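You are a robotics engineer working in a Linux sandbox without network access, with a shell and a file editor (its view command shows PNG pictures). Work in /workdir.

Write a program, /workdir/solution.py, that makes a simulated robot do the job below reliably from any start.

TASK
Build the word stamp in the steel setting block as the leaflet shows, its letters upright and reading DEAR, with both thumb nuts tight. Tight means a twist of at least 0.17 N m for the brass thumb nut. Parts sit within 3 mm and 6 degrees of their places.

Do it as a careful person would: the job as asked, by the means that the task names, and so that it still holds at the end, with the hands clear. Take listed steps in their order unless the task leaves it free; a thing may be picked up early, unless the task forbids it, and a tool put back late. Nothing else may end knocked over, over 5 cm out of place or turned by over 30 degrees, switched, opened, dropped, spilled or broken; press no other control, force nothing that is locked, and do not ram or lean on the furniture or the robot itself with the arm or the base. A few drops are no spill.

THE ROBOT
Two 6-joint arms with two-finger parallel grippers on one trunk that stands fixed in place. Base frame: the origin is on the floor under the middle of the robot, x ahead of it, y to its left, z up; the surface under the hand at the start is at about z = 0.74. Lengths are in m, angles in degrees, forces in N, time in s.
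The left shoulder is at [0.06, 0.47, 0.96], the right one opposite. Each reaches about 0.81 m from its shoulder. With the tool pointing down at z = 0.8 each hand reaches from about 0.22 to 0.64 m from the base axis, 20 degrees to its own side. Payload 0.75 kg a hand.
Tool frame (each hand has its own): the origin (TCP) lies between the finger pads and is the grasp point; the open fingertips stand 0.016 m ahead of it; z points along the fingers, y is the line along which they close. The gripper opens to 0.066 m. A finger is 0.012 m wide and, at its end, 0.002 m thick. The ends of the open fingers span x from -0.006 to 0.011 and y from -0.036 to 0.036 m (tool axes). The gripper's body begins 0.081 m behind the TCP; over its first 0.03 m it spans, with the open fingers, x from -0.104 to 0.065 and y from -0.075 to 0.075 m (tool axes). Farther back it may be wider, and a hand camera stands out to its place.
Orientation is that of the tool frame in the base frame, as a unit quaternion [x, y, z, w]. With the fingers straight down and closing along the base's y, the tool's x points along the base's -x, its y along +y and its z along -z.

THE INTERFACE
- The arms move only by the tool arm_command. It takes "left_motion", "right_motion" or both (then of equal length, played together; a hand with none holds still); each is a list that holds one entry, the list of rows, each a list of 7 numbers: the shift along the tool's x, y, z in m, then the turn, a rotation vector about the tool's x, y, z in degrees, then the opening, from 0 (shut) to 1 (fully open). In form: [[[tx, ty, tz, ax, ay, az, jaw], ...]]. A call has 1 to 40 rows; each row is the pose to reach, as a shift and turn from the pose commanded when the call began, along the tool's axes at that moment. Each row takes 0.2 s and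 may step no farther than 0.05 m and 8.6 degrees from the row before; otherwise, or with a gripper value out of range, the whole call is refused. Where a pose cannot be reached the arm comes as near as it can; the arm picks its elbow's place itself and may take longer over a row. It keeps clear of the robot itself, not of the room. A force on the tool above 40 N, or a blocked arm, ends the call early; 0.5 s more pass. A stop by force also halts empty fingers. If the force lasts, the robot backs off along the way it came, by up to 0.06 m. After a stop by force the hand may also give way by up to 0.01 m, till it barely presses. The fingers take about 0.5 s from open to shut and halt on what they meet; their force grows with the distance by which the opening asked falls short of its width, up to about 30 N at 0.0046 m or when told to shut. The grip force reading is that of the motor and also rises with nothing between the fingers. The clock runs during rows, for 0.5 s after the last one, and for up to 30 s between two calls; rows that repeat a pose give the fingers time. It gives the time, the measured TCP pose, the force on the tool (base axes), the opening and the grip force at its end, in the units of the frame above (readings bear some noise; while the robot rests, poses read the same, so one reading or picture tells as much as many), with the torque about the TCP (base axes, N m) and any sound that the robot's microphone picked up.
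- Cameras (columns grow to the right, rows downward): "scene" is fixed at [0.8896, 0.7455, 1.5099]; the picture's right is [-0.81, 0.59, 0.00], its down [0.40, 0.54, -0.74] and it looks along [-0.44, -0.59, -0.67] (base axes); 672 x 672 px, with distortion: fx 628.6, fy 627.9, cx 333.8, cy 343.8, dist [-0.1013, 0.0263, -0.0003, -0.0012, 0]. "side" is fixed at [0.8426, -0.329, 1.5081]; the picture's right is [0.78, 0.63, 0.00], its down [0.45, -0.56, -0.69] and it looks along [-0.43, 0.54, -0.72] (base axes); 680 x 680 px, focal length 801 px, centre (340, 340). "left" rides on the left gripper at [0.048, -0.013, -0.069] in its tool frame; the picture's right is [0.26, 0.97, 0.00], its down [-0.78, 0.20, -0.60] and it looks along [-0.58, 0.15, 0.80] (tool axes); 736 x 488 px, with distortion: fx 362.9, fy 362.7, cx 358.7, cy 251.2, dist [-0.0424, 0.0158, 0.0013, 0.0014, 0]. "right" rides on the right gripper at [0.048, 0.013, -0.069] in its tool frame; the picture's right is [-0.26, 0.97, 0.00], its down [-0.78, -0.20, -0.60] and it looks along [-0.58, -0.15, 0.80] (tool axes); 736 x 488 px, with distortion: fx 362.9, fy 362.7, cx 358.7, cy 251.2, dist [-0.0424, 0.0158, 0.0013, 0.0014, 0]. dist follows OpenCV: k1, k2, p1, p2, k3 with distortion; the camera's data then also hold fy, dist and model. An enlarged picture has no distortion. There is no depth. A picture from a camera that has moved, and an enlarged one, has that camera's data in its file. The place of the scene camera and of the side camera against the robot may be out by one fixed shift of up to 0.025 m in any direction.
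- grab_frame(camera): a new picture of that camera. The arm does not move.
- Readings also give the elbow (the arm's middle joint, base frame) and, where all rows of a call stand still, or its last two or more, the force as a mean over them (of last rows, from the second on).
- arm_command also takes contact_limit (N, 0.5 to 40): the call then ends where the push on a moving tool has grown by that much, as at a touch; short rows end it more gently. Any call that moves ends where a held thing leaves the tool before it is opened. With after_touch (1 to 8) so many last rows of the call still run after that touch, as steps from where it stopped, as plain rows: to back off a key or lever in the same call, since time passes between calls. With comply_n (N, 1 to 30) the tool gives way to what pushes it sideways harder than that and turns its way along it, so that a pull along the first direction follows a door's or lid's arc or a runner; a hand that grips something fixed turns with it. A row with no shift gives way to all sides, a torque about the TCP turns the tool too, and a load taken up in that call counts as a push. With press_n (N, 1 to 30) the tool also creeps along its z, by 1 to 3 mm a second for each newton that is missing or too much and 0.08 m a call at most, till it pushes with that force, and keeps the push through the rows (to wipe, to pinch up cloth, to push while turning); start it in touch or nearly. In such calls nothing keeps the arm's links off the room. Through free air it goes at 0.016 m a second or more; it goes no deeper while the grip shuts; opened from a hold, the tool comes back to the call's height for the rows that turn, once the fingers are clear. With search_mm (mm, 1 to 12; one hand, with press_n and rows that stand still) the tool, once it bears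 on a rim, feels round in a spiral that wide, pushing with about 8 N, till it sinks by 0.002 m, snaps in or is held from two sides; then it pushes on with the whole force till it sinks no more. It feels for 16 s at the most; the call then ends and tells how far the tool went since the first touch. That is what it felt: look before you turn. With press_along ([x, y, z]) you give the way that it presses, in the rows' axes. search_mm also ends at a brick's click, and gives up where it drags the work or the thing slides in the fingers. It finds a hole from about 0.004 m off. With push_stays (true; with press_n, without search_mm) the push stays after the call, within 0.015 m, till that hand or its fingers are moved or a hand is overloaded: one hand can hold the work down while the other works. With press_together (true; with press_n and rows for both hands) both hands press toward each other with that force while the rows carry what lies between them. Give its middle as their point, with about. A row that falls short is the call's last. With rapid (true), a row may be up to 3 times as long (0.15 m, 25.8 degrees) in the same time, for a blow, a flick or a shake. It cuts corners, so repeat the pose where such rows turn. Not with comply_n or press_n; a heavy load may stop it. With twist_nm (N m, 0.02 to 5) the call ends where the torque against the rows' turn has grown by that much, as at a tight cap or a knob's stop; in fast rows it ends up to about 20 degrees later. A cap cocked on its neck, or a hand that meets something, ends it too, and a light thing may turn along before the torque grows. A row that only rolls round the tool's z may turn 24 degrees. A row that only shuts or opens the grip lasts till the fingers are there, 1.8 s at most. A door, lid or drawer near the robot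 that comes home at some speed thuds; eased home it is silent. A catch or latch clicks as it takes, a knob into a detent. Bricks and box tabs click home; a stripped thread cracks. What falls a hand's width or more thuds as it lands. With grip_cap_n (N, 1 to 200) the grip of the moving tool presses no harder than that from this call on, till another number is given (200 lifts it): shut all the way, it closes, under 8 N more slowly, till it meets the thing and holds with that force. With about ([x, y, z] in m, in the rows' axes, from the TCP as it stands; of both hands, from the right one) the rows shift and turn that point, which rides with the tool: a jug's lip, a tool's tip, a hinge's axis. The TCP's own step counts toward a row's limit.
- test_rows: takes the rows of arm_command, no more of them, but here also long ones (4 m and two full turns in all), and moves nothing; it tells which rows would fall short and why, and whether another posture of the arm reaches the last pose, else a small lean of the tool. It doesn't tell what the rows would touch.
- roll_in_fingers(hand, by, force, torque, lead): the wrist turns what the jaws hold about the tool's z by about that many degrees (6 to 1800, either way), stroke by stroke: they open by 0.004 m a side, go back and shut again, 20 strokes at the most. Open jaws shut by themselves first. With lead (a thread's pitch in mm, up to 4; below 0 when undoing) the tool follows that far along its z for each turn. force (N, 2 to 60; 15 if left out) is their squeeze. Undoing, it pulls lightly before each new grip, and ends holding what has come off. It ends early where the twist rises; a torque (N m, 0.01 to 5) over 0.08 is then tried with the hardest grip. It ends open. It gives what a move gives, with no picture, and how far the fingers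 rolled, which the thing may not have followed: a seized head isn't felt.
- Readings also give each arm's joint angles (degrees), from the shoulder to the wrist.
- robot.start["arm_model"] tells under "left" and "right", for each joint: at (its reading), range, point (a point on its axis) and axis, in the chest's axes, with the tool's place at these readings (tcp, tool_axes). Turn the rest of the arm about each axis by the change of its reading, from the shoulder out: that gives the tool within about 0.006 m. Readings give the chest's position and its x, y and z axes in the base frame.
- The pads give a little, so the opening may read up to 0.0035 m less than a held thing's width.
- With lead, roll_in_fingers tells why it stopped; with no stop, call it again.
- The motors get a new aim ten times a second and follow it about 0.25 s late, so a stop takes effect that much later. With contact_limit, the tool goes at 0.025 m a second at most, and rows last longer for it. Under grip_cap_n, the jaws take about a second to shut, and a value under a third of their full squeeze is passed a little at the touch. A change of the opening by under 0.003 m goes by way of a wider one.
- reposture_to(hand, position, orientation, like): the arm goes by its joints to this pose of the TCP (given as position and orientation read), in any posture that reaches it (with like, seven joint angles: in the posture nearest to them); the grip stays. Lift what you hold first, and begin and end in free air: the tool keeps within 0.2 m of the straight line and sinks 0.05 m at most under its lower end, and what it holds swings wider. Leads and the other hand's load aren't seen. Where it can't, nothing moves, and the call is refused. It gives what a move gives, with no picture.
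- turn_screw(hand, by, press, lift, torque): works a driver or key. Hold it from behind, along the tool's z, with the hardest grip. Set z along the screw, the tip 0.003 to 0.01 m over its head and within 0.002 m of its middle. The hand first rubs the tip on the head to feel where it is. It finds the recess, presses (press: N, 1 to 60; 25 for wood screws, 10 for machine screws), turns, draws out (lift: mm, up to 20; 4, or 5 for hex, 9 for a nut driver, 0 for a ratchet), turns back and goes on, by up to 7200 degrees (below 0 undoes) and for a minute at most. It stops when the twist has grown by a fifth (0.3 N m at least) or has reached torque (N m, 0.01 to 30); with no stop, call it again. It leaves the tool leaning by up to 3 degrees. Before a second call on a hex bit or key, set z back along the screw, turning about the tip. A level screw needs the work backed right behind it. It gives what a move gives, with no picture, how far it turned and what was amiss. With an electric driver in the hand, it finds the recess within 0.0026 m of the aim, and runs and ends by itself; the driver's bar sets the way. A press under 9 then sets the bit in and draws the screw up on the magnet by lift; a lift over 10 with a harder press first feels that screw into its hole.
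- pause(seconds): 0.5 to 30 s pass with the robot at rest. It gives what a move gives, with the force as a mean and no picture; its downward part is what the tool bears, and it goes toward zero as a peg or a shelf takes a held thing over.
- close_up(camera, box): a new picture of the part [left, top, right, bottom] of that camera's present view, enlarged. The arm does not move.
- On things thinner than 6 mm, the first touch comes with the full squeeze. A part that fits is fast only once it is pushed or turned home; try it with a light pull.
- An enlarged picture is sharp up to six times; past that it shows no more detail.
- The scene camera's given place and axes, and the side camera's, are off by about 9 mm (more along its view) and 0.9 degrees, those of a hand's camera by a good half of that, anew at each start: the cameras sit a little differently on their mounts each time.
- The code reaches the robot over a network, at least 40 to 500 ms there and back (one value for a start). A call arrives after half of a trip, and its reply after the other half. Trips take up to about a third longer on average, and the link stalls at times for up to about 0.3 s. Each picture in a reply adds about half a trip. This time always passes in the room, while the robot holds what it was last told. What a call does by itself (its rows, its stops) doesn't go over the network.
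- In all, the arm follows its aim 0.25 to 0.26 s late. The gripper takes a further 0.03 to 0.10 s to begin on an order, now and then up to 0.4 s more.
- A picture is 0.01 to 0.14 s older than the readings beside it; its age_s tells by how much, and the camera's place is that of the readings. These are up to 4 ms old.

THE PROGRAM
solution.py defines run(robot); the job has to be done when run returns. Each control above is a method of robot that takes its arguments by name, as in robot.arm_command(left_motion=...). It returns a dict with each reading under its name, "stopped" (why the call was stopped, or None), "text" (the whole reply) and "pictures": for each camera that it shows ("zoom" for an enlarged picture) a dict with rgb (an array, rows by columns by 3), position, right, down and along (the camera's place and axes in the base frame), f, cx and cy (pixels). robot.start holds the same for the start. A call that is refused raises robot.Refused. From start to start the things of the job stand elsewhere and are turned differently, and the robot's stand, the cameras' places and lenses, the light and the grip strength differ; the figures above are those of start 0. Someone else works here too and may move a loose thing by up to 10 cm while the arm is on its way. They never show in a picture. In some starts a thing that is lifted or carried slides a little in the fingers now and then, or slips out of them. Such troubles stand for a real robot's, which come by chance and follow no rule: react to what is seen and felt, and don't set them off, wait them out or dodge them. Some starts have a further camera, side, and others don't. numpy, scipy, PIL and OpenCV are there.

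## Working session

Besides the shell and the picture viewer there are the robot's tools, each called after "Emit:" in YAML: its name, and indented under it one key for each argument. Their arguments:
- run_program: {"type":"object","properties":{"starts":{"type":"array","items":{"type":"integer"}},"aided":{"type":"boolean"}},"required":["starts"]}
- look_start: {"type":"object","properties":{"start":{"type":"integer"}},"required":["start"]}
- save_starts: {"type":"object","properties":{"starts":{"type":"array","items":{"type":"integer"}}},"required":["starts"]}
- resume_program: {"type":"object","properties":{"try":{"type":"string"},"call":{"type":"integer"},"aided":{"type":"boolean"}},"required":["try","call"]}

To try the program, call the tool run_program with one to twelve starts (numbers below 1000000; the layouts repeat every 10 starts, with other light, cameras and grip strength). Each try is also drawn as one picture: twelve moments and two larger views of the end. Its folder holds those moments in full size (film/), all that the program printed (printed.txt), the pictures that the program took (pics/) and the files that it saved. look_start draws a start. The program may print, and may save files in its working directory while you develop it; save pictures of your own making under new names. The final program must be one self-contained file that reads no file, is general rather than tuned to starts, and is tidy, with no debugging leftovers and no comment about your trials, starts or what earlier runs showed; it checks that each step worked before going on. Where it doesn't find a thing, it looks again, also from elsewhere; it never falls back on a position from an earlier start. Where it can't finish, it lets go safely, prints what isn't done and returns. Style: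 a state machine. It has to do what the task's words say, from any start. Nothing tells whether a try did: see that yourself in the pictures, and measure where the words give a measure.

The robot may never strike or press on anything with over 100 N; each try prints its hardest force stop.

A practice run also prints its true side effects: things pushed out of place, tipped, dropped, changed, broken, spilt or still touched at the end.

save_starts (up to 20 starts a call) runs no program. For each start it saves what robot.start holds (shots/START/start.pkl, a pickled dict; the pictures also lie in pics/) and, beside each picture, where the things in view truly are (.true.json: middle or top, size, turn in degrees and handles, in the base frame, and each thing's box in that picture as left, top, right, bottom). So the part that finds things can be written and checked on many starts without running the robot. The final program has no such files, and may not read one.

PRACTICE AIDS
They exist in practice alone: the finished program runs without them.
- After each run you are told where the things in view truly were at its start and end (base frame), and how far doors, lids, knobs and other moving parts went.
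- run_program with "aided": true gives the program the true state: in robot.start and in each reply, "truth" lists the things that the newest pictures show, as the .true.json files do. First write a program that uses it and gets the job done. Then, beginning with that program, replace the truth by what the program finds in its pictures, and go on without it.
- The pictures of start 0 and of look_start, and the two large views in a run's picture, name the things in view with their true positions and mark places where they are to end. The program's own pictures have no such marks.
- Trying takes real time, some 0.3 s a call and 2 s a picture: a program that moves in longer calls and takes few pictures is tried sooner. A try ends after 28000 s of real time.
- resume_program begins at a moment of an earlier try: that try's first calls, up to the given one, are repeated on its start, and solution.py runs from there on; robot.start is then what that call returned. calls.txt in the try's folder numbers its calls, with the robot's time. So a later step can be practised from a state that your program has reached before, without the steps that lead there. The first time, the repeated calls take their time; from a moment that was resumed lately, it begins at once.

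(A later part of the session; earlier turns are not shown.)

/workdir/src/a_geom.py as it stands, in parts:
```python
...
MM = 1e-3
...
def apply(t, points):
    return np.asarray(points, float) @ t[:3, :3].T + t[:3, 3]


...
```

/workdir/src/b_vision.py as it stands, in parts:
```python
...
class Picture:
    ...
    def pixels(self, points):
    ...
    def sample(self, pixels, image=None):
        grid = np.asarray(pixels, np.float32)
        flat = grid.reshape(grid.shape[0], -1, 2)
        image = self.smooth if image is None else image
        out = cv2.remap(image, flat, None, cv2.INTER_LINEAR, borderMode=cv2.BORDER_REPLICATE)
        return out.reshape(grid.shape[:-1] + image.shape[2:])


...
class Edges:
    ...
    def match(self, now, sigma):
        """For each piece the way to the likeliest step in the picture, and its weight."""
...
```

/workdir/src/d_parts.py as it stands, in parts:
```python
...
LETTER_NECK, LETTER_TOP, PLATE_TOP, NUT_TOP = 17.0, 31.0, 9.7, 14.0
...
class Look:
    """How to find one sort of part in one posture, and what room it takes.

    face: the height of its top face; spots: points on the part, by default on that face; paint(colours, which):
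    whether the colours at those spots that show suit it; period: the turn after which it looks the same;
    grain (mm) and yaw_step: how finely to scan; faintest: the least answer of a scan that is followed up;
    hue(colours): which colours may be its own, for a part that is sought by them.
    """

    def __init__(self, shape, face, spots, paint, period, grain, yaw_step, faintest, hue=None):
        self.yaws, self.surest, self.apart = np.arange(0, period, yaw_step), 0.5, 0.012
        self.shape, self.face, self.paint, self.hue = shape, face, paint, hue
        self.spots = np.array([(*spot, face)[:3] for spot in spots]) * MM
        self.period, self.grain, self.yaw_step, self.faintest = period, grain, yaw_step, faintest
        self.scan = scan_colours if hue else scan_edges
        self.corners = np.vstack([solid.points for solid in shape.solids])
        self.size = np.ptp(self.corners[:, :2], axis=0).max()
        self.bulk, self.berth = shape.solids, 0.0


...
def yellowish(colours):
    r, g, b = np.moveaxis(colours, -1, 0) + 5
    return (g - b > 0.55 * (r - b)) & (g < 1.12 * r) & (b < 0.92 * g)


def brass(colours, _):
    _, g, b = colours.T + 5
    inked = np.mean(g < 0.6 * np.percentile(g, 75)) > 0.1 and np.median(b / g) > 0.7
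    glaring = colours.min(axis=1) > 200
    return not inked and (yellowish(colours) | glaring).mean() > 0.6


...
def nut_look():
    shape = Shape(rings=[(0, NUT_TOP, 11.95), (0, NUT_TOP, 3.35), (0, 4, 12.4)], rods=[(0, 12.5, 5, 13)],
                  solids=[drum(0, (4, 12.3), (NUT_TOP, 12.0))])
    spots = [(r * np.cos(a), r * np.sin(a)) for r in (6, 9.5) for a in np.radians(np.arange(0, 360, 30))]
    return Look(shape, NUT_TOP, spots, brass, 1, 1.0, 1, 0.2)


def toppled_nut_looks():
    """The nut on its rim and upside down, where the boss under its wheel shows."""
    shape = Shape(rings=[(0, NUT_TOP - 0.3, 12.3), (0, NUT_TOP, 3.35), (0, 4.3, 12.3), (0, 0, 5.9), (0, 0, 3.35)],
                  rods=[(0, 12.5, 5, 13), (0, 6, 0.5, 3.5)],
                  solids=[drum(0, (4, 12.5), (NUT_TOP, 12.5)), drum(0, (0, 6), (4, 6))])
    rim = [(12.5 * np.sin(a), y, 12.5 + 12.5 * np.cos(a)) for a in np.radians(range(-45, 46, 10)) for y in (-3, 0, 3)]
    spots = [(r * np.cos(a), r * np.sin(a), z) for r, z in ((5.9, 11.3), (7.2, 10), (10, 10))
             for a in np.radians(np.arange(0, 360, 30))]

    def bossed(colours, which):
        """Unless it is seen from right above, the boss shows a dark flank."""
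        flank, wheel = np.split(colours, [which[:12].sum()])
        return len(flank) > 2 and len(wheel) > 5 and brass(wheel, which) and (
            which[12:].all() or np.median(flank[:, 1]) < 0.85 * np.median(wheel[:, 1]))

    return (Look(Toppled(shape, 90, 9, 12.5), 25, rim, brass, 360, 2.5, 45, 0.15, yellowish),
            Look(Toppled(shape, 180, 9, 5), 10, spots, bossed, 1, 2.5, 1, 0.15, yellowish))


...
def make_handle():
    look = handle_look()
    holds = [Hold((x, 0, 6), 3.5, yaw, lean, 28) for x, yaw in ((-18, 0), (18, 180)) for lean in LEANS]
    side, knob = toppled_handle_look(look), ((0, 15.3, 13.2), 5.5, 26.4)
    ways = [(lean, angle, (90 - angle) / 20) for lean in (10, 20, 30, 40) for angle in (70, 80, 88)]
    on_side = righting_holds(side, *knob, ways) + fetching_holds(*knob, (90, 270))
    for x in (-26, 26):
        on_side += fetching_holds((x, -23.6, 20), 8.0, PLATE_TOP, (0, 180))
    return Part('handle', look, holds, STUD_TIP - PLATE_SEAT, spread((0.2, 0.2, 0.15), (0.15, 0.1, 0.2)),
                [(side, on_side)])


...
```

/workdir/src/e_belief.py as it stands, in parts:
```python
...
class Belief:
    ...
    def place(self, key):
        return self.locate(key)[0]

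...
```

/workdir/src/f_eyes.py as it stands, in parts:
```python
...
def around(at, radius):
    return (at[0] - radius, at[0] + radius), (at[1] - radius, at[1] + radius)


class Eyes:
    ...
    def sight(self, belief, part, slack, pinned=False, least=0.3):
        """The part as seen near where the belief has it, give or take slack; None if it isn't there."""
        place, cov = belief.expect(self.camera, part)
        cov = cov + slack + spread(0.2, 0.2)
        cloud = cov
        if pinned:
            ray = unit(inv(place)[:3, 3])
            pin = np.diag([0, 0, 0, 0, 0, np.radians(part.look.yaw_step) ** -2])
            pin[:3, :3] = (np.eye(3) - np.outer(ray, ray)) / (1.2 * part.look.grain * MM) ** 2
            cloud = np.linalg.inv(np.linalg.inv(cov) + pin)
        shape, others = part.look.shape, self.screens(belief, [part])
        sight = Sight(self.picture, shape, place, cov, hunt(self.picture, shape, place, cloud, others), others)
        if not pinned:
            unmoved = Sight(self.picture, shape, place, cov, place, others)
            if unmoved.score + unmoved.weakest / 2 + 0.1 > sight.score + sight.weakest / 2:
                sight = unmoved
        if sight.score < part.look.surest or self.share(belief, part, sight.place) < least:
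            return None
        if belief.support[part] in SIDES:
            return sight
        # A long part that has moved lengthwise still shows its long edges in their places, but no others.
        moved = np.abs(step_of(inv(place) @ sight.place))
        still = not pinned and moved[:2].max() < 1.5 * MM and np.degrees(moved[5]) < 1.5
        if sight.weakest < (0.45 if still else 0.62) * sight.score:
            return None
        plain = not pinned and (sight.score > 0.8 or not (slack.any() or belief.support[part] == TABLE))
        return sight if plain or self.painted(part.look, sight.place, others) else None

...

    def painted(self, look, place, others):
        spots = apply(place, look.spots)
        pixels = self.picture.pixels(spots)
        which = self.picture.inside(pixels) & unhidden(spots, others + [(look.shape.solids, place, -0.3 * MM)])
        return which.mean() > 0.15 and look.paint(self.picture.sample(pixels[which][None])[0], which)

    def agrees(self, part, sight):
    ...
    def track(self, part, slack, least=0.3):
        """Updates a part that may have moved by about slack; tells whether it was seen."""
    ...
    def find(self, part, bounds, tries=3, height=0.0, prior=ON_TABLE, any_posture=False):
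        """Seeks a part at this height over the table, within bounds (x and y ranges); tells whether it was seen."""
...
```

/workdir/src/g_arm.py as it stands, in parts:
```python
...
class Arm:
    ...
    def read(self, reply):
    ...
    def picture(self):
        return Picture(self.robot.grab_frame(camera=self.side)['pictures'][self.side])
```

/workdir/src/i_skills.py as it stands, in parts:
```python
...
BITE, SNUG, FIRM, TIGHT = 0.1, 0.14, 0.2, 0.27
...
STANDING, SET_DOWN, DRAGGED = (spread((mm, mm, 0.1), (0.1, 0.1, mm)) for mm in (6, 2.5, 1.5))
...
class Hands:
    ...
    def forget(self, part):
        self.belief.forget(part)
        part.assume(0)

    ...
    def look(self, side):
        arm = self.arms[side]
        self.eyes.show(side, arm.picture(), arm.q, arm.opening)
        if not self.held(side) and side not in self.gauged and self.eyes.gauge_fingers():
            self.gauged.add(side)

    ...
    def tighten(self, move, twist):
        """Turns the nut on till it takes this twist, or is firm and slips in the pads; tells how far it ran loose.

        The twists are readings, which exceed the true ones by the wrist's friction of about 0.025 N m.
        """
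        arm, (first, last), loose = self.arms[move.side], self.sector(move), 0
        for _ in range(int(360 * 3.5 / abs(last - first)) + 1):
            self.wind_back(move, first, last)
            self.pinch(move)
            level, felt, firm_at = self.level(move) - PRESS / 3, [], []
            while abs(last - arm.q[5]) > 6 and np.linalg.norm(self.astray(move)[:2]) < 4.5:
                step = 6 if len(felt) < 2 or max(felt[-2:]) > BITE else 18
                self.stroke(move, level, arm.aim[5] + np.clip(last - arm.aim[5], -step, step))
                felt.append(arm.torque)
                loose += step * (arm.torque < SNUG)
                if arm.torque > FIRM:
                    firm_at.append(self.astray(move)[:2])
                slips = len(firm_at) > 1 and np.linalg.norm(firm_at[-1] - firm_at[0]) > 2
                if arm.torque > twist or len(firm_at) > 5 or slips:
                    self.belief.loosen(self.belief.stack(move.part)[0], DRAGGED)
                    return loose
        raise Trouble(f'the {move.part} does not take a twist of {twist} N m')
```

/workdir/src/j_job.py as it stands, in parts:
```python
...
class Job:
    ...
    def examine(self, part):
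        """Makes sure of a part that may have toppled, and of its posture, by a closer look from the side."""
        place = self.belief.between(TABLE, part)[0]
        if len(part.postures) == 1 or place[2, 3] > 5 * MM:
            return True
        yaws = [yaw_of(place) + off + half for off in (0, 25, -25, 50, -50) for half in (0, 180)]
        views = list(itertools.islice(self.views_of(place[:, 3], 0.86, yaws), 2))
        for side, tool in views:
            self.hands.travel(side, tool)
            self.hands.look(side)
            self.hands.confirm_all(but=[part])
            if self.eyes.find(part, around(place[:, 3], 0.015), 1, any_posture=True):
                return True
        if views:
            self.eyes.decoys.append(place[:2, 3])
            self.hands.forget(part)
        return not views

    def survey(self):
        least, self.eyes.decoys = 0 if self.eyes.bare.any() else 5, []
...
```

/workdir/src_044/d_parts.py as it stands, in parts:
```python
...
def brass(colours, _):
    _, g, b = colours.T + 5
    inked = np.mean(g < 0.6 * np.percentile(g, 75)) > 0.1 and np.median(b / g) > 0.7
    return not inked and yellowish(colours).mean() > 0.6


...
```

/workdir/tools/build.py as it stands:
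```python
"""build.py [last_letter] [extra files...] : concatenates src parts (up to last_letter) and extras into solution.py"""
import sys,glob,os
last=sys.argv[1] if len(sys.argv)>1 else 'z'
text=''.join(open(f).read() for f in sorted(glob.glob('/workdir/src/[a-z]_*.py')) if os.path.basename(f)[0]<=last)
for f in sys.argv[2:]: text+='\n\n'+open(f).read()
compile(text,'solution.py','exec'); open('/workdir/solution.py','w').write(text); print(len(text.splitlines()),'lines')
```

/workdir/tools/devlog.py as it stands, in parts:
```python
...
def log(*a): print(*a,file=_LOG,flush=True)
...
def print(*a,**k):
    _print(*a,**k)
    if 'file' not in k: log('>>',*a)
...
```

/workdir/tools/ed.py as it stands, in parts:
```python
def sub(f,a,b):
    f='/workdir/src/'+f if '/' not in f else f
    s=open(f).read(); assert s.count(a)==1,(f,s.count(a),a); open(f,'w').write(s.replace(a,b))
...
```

View /tmp/c.png

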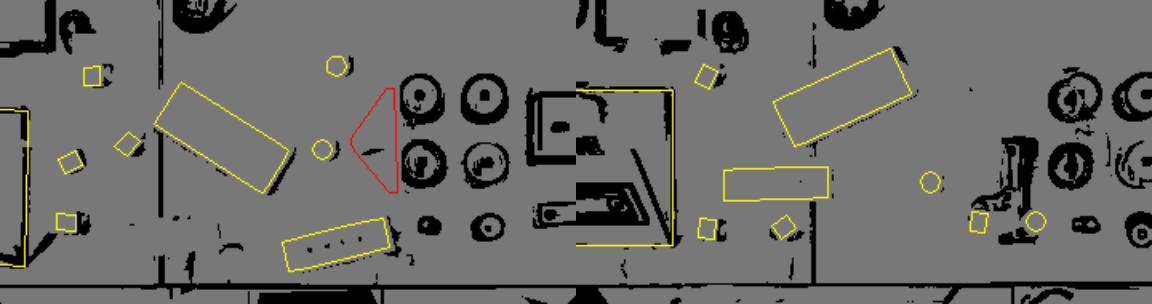

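```bash
cd /workdir; cp -r src src_045; cat > /tmp/e.py <<'E'
exec(open('/workdir/tools/ed.py').read())
f='src/d_parts.py'
sub(f,"""    glaring = colours.min(axis=1) > 200
    return not inked and (yellowish(colours) | glaring).mean() > 0.6
""","""    return not inked and yellowish(colours).mean() > 0.6
""")
sub(f,"""        \"\"\"Unless it is seen from right above, the boss shows a dark flank.\"\"\"
""","""        \"\"\"Unless it is seen from right above, the boss shows a dark flank.\"\"\"
""")
sub(f,"""    hue(colours): which colours may be its own, for a part that is sought by them.
    \"\"\"

    def __init__(self, shape, face, spots, paint, period, grain, yaw_step, faintest, hue=None):
""","""    hue(colours): which colours may be its own, for a part that is sought by them; shiny: whether glare may whiten it.
    \"\"\"

    def __init__(self, shape, face, spots, paint, period, grain, yaw_step, faintest, hue=None, shiny=False):
""")
sub(f,"self.shape, self.face, self.paint, self.hue = shape, face, paint, hue","self.shape, self.face, self.paint, self.hue, self.shiny = shape, face, paint, hue, shiny")
sub(f,"return Look(shape, NUT_TOP, spots, brass, 1, 1.0, 1, 0.2)","return Look(shape, NUT_TOP, spots, brass, 1, 1.0, 1, 0.2, shiny=True)")
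sub(f,"spots, bossed, 1, 2.5, 1, 0.15, yellowish))","spots, bossed, 1, 2.5, 1, 0.15, yellowish, shiny=True))")
sub(f,"(lean, angle, (90 - angle) / 20)","(lean, angle, (90 - angle) / 8)")
f='src/f_eyes.py'
sub(f,"return sight if plain or self.painted(part.look, sight.place, others) else None","return sight if plain or self.painted(part.look, sight.place, others, not pinned) else None")
sub(f,"""    def painted(self, look, place, others):
        spots = apply(place, look.spots)
""","""    def painted(self, look, place, others, expected=False):
        \"\"\"Whether the colours at this pose suit a part; where it is expected, glare will do as well.\"\"\"
        spots = apply(place, look.spots)
""")
sub(f,"""        return which.mean() > 0.15 and look.paint(self.picture.sample(pixels[which][None])[0], which)
""","""        if which.mean() <= 0.15:
            return False
        colours = self.picture.sample(pixels[which][None])[0]
        return look.paint(colours, which) or (expected and look.shiny and np.mean(colours.min(axis=1) > 200) > 0.3)
""")
f='src/j_job.py'
sub(f,"""        if len(part.postures) == 1 or place[2, 3] > 5 * MM:
            return True
""","""        if not (part.posture or part in self.nuts) or place[2, 3] > 5 * MM:
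            return True
""")
sub(f,"""            if self.eyes.find(part, around(place[:, 3], 0.015), 1, any_posture=True):
                return True
        if views:
            self.eyes.decoys.append(place[:2, 3])
            self.hands.forget(part)
        return not views
""","""            if self.eyes.find(part, around(place[:, 3], 0.015), 1, any_posture=True):
                return True
        if not part.posture and (not views or self.eyes.track(part, STANDING)):
            return True
        self.eyes.decoys.append(place[:2, 3])
        self.hands.forget(part)
        return False
""")
f='src/i_skills.py'
sub(f,"step = 6 if len(felt) < 2 or max(felt[-2:]) > BITE else 18","step = 6 if firm_at or len(felt) < 2 or max(felt[-2:]) > BITE else 18")
sub(f,"loose += step * (arm.torque < SNUG)","loose += step * (max(felt[-5:]) < SNUG)")
E
python /tmp/e.py; sed -n '/def toppled_nut_looks/,/^def leaflet/p' src/d_parts.py; cat > tools/fin.py <<'E'
"""fin.py runs: readings of each nut's last tightening"""
import sys,re
for run in sys.argv[1:]:
    last={}; cur=None
    for l in open(run+'/log.txt'):
        m=re.match(r'== SCREW (\w+) nut',l)
        if m: who=m[1]; cur=[]
        m=re.match(r'\s+roll\* q5 \S+ twist \S+ T (\S+)',l)
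        if m and cur is not None: cur.append(float(m[1]))
        m=re.match(r'\s+#\d+.* g (\S+)',l)
        if m: g=m[1]
        if 'tightened to 0.27' in l: last[who]=([round(v*100) for v in sorted(cur)[::-1][:4]],'g'+g)
    print(run[5:],last)
E
python tools/fin.py runs/04[235]_start* | grep first
```

```text
def toppled_nut_looks():
    """The nut on its rim and upside down, where the boss under its wheel shows."""
    shape = Shape(rings=[(0, NUT_TOP - 0.3, 12.3), (0, NUT_TOP, 3.35), (0, 4.3, 12.3), (0, 0, 5.9), (0, 0, 3.35)],
                  rods=[(0, 12.5, 5, 13), (0, 6, 0.5, 3.5)],
                  solids=[drum(0, (4, 12.5), (NUT_TOP, 12.5)), drum(0, (0, 6), (4, 6))])
    rim = [(12.5 * np.sin(a), y, 12.5 + 12.5 * np.cos(a)) for a in np.radians(range(-45, 46, 10)) for y in (-3, 0, 3)]
    spots = [(r * np.cos(a), r * np.sin(a), z) for r, z in ((5.9, 11.3), (7.2, 10), (10, 10))
             for a in np.radians(np.arange(0, 360, 30))]

    def bossed(colours, which):
        """Unless it is seen from right above, the boss shows a dark flank."""
        flank, wheel = np.split(colours, [which[:12].sum()])
        return len(flank) > 2 and len(wheel) > 5 and brass(wheel, which) and (
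            which[12:].all() or np.median(flank[:, 1]) < 0.85 * np.median(wheel[:, 1]))

    return (Look(Toppled(shape, 90, 9, 12.5), 25, rim, brass, 360, 2.5, 45, 0.15, yellowish),
            Look(Toppled(shape, 180, 9, 5), 10, spots, bossed, 1, 2.5, 1, 0.15, yellowish, shiny=True))


def leaflet_look():
042_start134 {'first': ([27, 27, 27, 26], 'g29'), 'second': ([32, 10], 'g28')}
042_start136 {'first': ([27, 25, 25, 21], 'g25'), 'second': ([30, 16, 16, 15], 'g25')}
042_start137 {'first': ([27, 24, 22, 18], 'g31'), 'second': ([27, 26], 'g31')}
042_start138 {'first': ([26, 26, 23, 23], 'g30'), 'second': ([33, 14, 11, 5], 'g30')}
042_start139 {'first': ([28, 24, 24, 21], 'g24'), 'second': ([27, 9], 'g24')}
042_start140 {'first': ([27, 24, 20, 20], 'g25'), 'second': ([27], 'g26')}
042_start141 {'first': ([31, 24, 17, 17], 'g32'), 'second': ([30], 'g32')}
042_start142 {'first': ([28, 24, 19, 19], 'g32'), 'second': ([37, 21], 'g32')}
042_start143 {'first': ([30, 25, 19, 18], 'g33'), 'second': ([28], 'g33')}
042_start144 {'first': ([28, 24, 24, 23], 'g32'), 'second': ([29], 'g33')}
042_start145 {'first': ([28, 25, 24, 23], 'g32'), 'second': ([32, 20, 14, 5], 'g33')}
043_start146 {'first': ([31, 26, 21, 21], 'g24'), 'second': ([29, 25, 12, 6], 'g24')}
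043_start149 {'first': ([31, 26, 23, 21], 'g33'), 'second': ([32, 11], 'g33')}
043_start150 {'first': ([25, 25, 23, 22], 'g33'), 'second': ([29, 18, 9], 'g33')}
043_start151 {'first': ([28, 24, 23, 22], 'g33'), 'second': ([34, 18], 'g33')}
043_start152 {'first': ([26, 25, 22, 22], 'g26'), 'second': ([36, 18], 'g26')}
043_start153 {'first': ([26, 25, 24, 23], 'g34'), 'second': ([29], 'g33')}
043_start154 {'first': ([28, 24, 23, 20], 'g33'), 'second': ([39], 'g33')}
043_start155 {'first': ([28, 23, 21, 20], 'g33'), 'second': ([32], 'g34')}
043_start156 {'first': ([31, 27, 26, 22], 'g33'), 'second': ([32, 22, 21, 21], 'g34')}
043_start157 {'first': ([28, 25, 24, 21], 'g34'), 'second': ([30, 20, 16, 8], 'g33')}
045_start158 {'first': ([32, 27, 27, 25], 'g32'), 'second': ([31, 25, 20, 17], 'g33')}
045_start159 {'first': ([29, 26, 17, 16], 'g21'), 'second': ([26, 24, 24, 17], 'g21')}
045_start160 {'first': ([27, 26, 22, 22], 'g27'), 'second': ([36, 22], 'g27')}
045_start162 {'first': ([30, 22, 18, 18], 'g27'), 'second': ([28, 27], 'g27')}
045_start163 {'first': ([26, 26, 23, 23], 'g26'), 'second': ([31, 26, 14, 12], 'g25')}
045_start164 {'first': ([27, 26, 24, 24], 'g28'), 'second': ([36, 18], 'g28')}
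045_start165 {'first': ([28, 21, 21, 18], 'g33'), 'second': ([34, 27, 13], 'g33')}
045_start167 {'first': ([30, 26, 24, 23], 'g33'), 'second': ([36, 11], 'g33')}
```

```bash
cd /workdir; ls; ls src; wc -l src/*.py
```

```text
exp
pics
runs
shots
solution.py
src
src_033
src_040
src_041
src_042
src_043
src_044
src_045
start0
tools
view
a_geom.py
b_vision.py
c_kin.py
d_parts.py
e_belief.py
f_eyes.py
g_arm.py
h_plan.py
i_skills.py
j_job.py
   194 src/a_geom.py
   247 src/b_vision.py
    52 src/c_kin.py
   281 src/d_parts.py
   143 src/e_belief.py
   208 src/f_eyes.py
   178 src/g_arm.py
   239 src/h_plan.py
   423 src/i_skills.py
   339 src/j_job.py
  2304 total
```

```bash
cd /workdir; diff -r src_045 src; python tools/build.py z; wc solution.py; time python exp/t_fake.py 4 2>&1 | tail -30
```

```text
diff -r src_045/d_parts.py src/d_parts.py
37c37
<     hue(colours): which colours may be its own, for a part that is sought by them.
---
>     hue(colours): which colours may be its own, for a part that is sought by them; shiny: whether glare may whiten it.
40c40
<     def __init__(self, shape, face, spots, paint, period, grain, yaw_step, faintest, hue=None):
---
>     def __init__(self, shape, face, spots, paint, period, grain, yaw_step, faintest, hue=None, shiny=False):
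42c42
<         self.shape, self.face, self.paint, self.hue = shape, face, paint, hue
---
>         self.shape, self.face, self.paint, self.hue, self.shiny = shape, face, paint, hue, shiny
72,73c72
<     glaring = colours.min(axis=1) > 200
<     return not inked and (yellowish(colours) | glaring).mean() > 0.6
---
>     return not inked and yellowish(colours).mean() > 0.6
142c141
<     return Look(shape, NUT_TOP, spots, brass, 1, 1.0, 1, 0.2)
---
>     return Look(shape, NUT_TOP, spots, brass, 1, 1.0, 1, 0.2, shiny=True)
161c160
<             Look(Toppled(shape, 180, 9, 5), 10, spots, bossed, 1, 2.5, 1, 0.15, yellowish))
---
>             Look(Toppled(shape, 180, 9, 5), 10, spots, bossed, 1, 2.5, 1, 0.15, yellowish, shiny=True))
247c246
<     ways = [(lean, angle, (90 - angle) / 20) for lean in (10, 20, 30, 40) for angle in (70, 80, 88)]
---
>     ways = [(lean, angle, (90 - angle) / 8) for lean in (10, 20, 30, 40) for angle in (70, 80, 88)]
diff -r src_045/f_eyes.py src/f_eyes.py
80c80
<         return sight if plain or self.painted(part.look, sight.place, others) else None
---
>         return sight if plain or self.painted(part.look, sight.place, others, not pinned) else None
87c87,88
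<     def painted(self, look, place, others):
---
>     def painted(self, look, place, others, expected=False):
>         """Whether the colours at this pose suit a part; where it is expected, glare will do as well."""
91c92,95
<         return which.mean() > 0.15 and look.paint(self.picture.sample(pixels[which][None])[0], which)
---
>         if which.mean() <= 0.15:
>             return False
>         colours = self.picture.sample(pixels[which][None])[0]
>         return look.paint(colours, which) or (expected and look.shiny and np.mean(colours.min(axis=1) > 200) > 0.3)
diff -r src_045/i_skills.py src/i_skills.py
413c413
<                 step = 6 if len(felt) < 2 or max(felt[-2:]) > BITE else 18
---
>                 step = 6 if firm_at or len(felt) < 2 or max(felt[-2:]) > BITE else 18
416c416
<                 loose += step * (arm.torque < SNUG)
---
>                 loose += step * (max(felt[-5:]) < SNUG)
diff -r src_045/j_job.py src/j_job.py
108c108
<         if len(part.postures) == 1 or place[2, 3] > 5 * MM:
---
>         if not (part.posture or part in self.nuts) or place[2, 3] > 5 * MM:
118,121c118,122
<         if views:
<             self.eyes.decoys.append(place[:2, 3])
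<             self.hands.forget(part)
<         return not views
---
>         if not part.posture and (not views or self.eyes.track(part, STANDING)):
>             return True
>         self.eyes.decoys.append(place[:2, 3])
>         self.hands.forget(part)
>         return False
2304 lines
  2304  13815 112154 solution.py
   draw frame left lean 0 [-29.88  26.6    0.  ] t89
   set_down letter D right lean 30 t135
   set_down first nut right lean 1 t442
   screw first nut left lean 1 t518
   set_down second nut right lean 1 t626
   screw second nut left lean 1 t702
   screw first nut left lean 1 t819
   screw second nut left lean 1 t874
layout 4 calls 418 sim 915 cpu 43 stretch 587 drawn [-29.34  26.03   0.  ]
real	0m45.747s
user	0m26.137s
sys	0m0.379s
```

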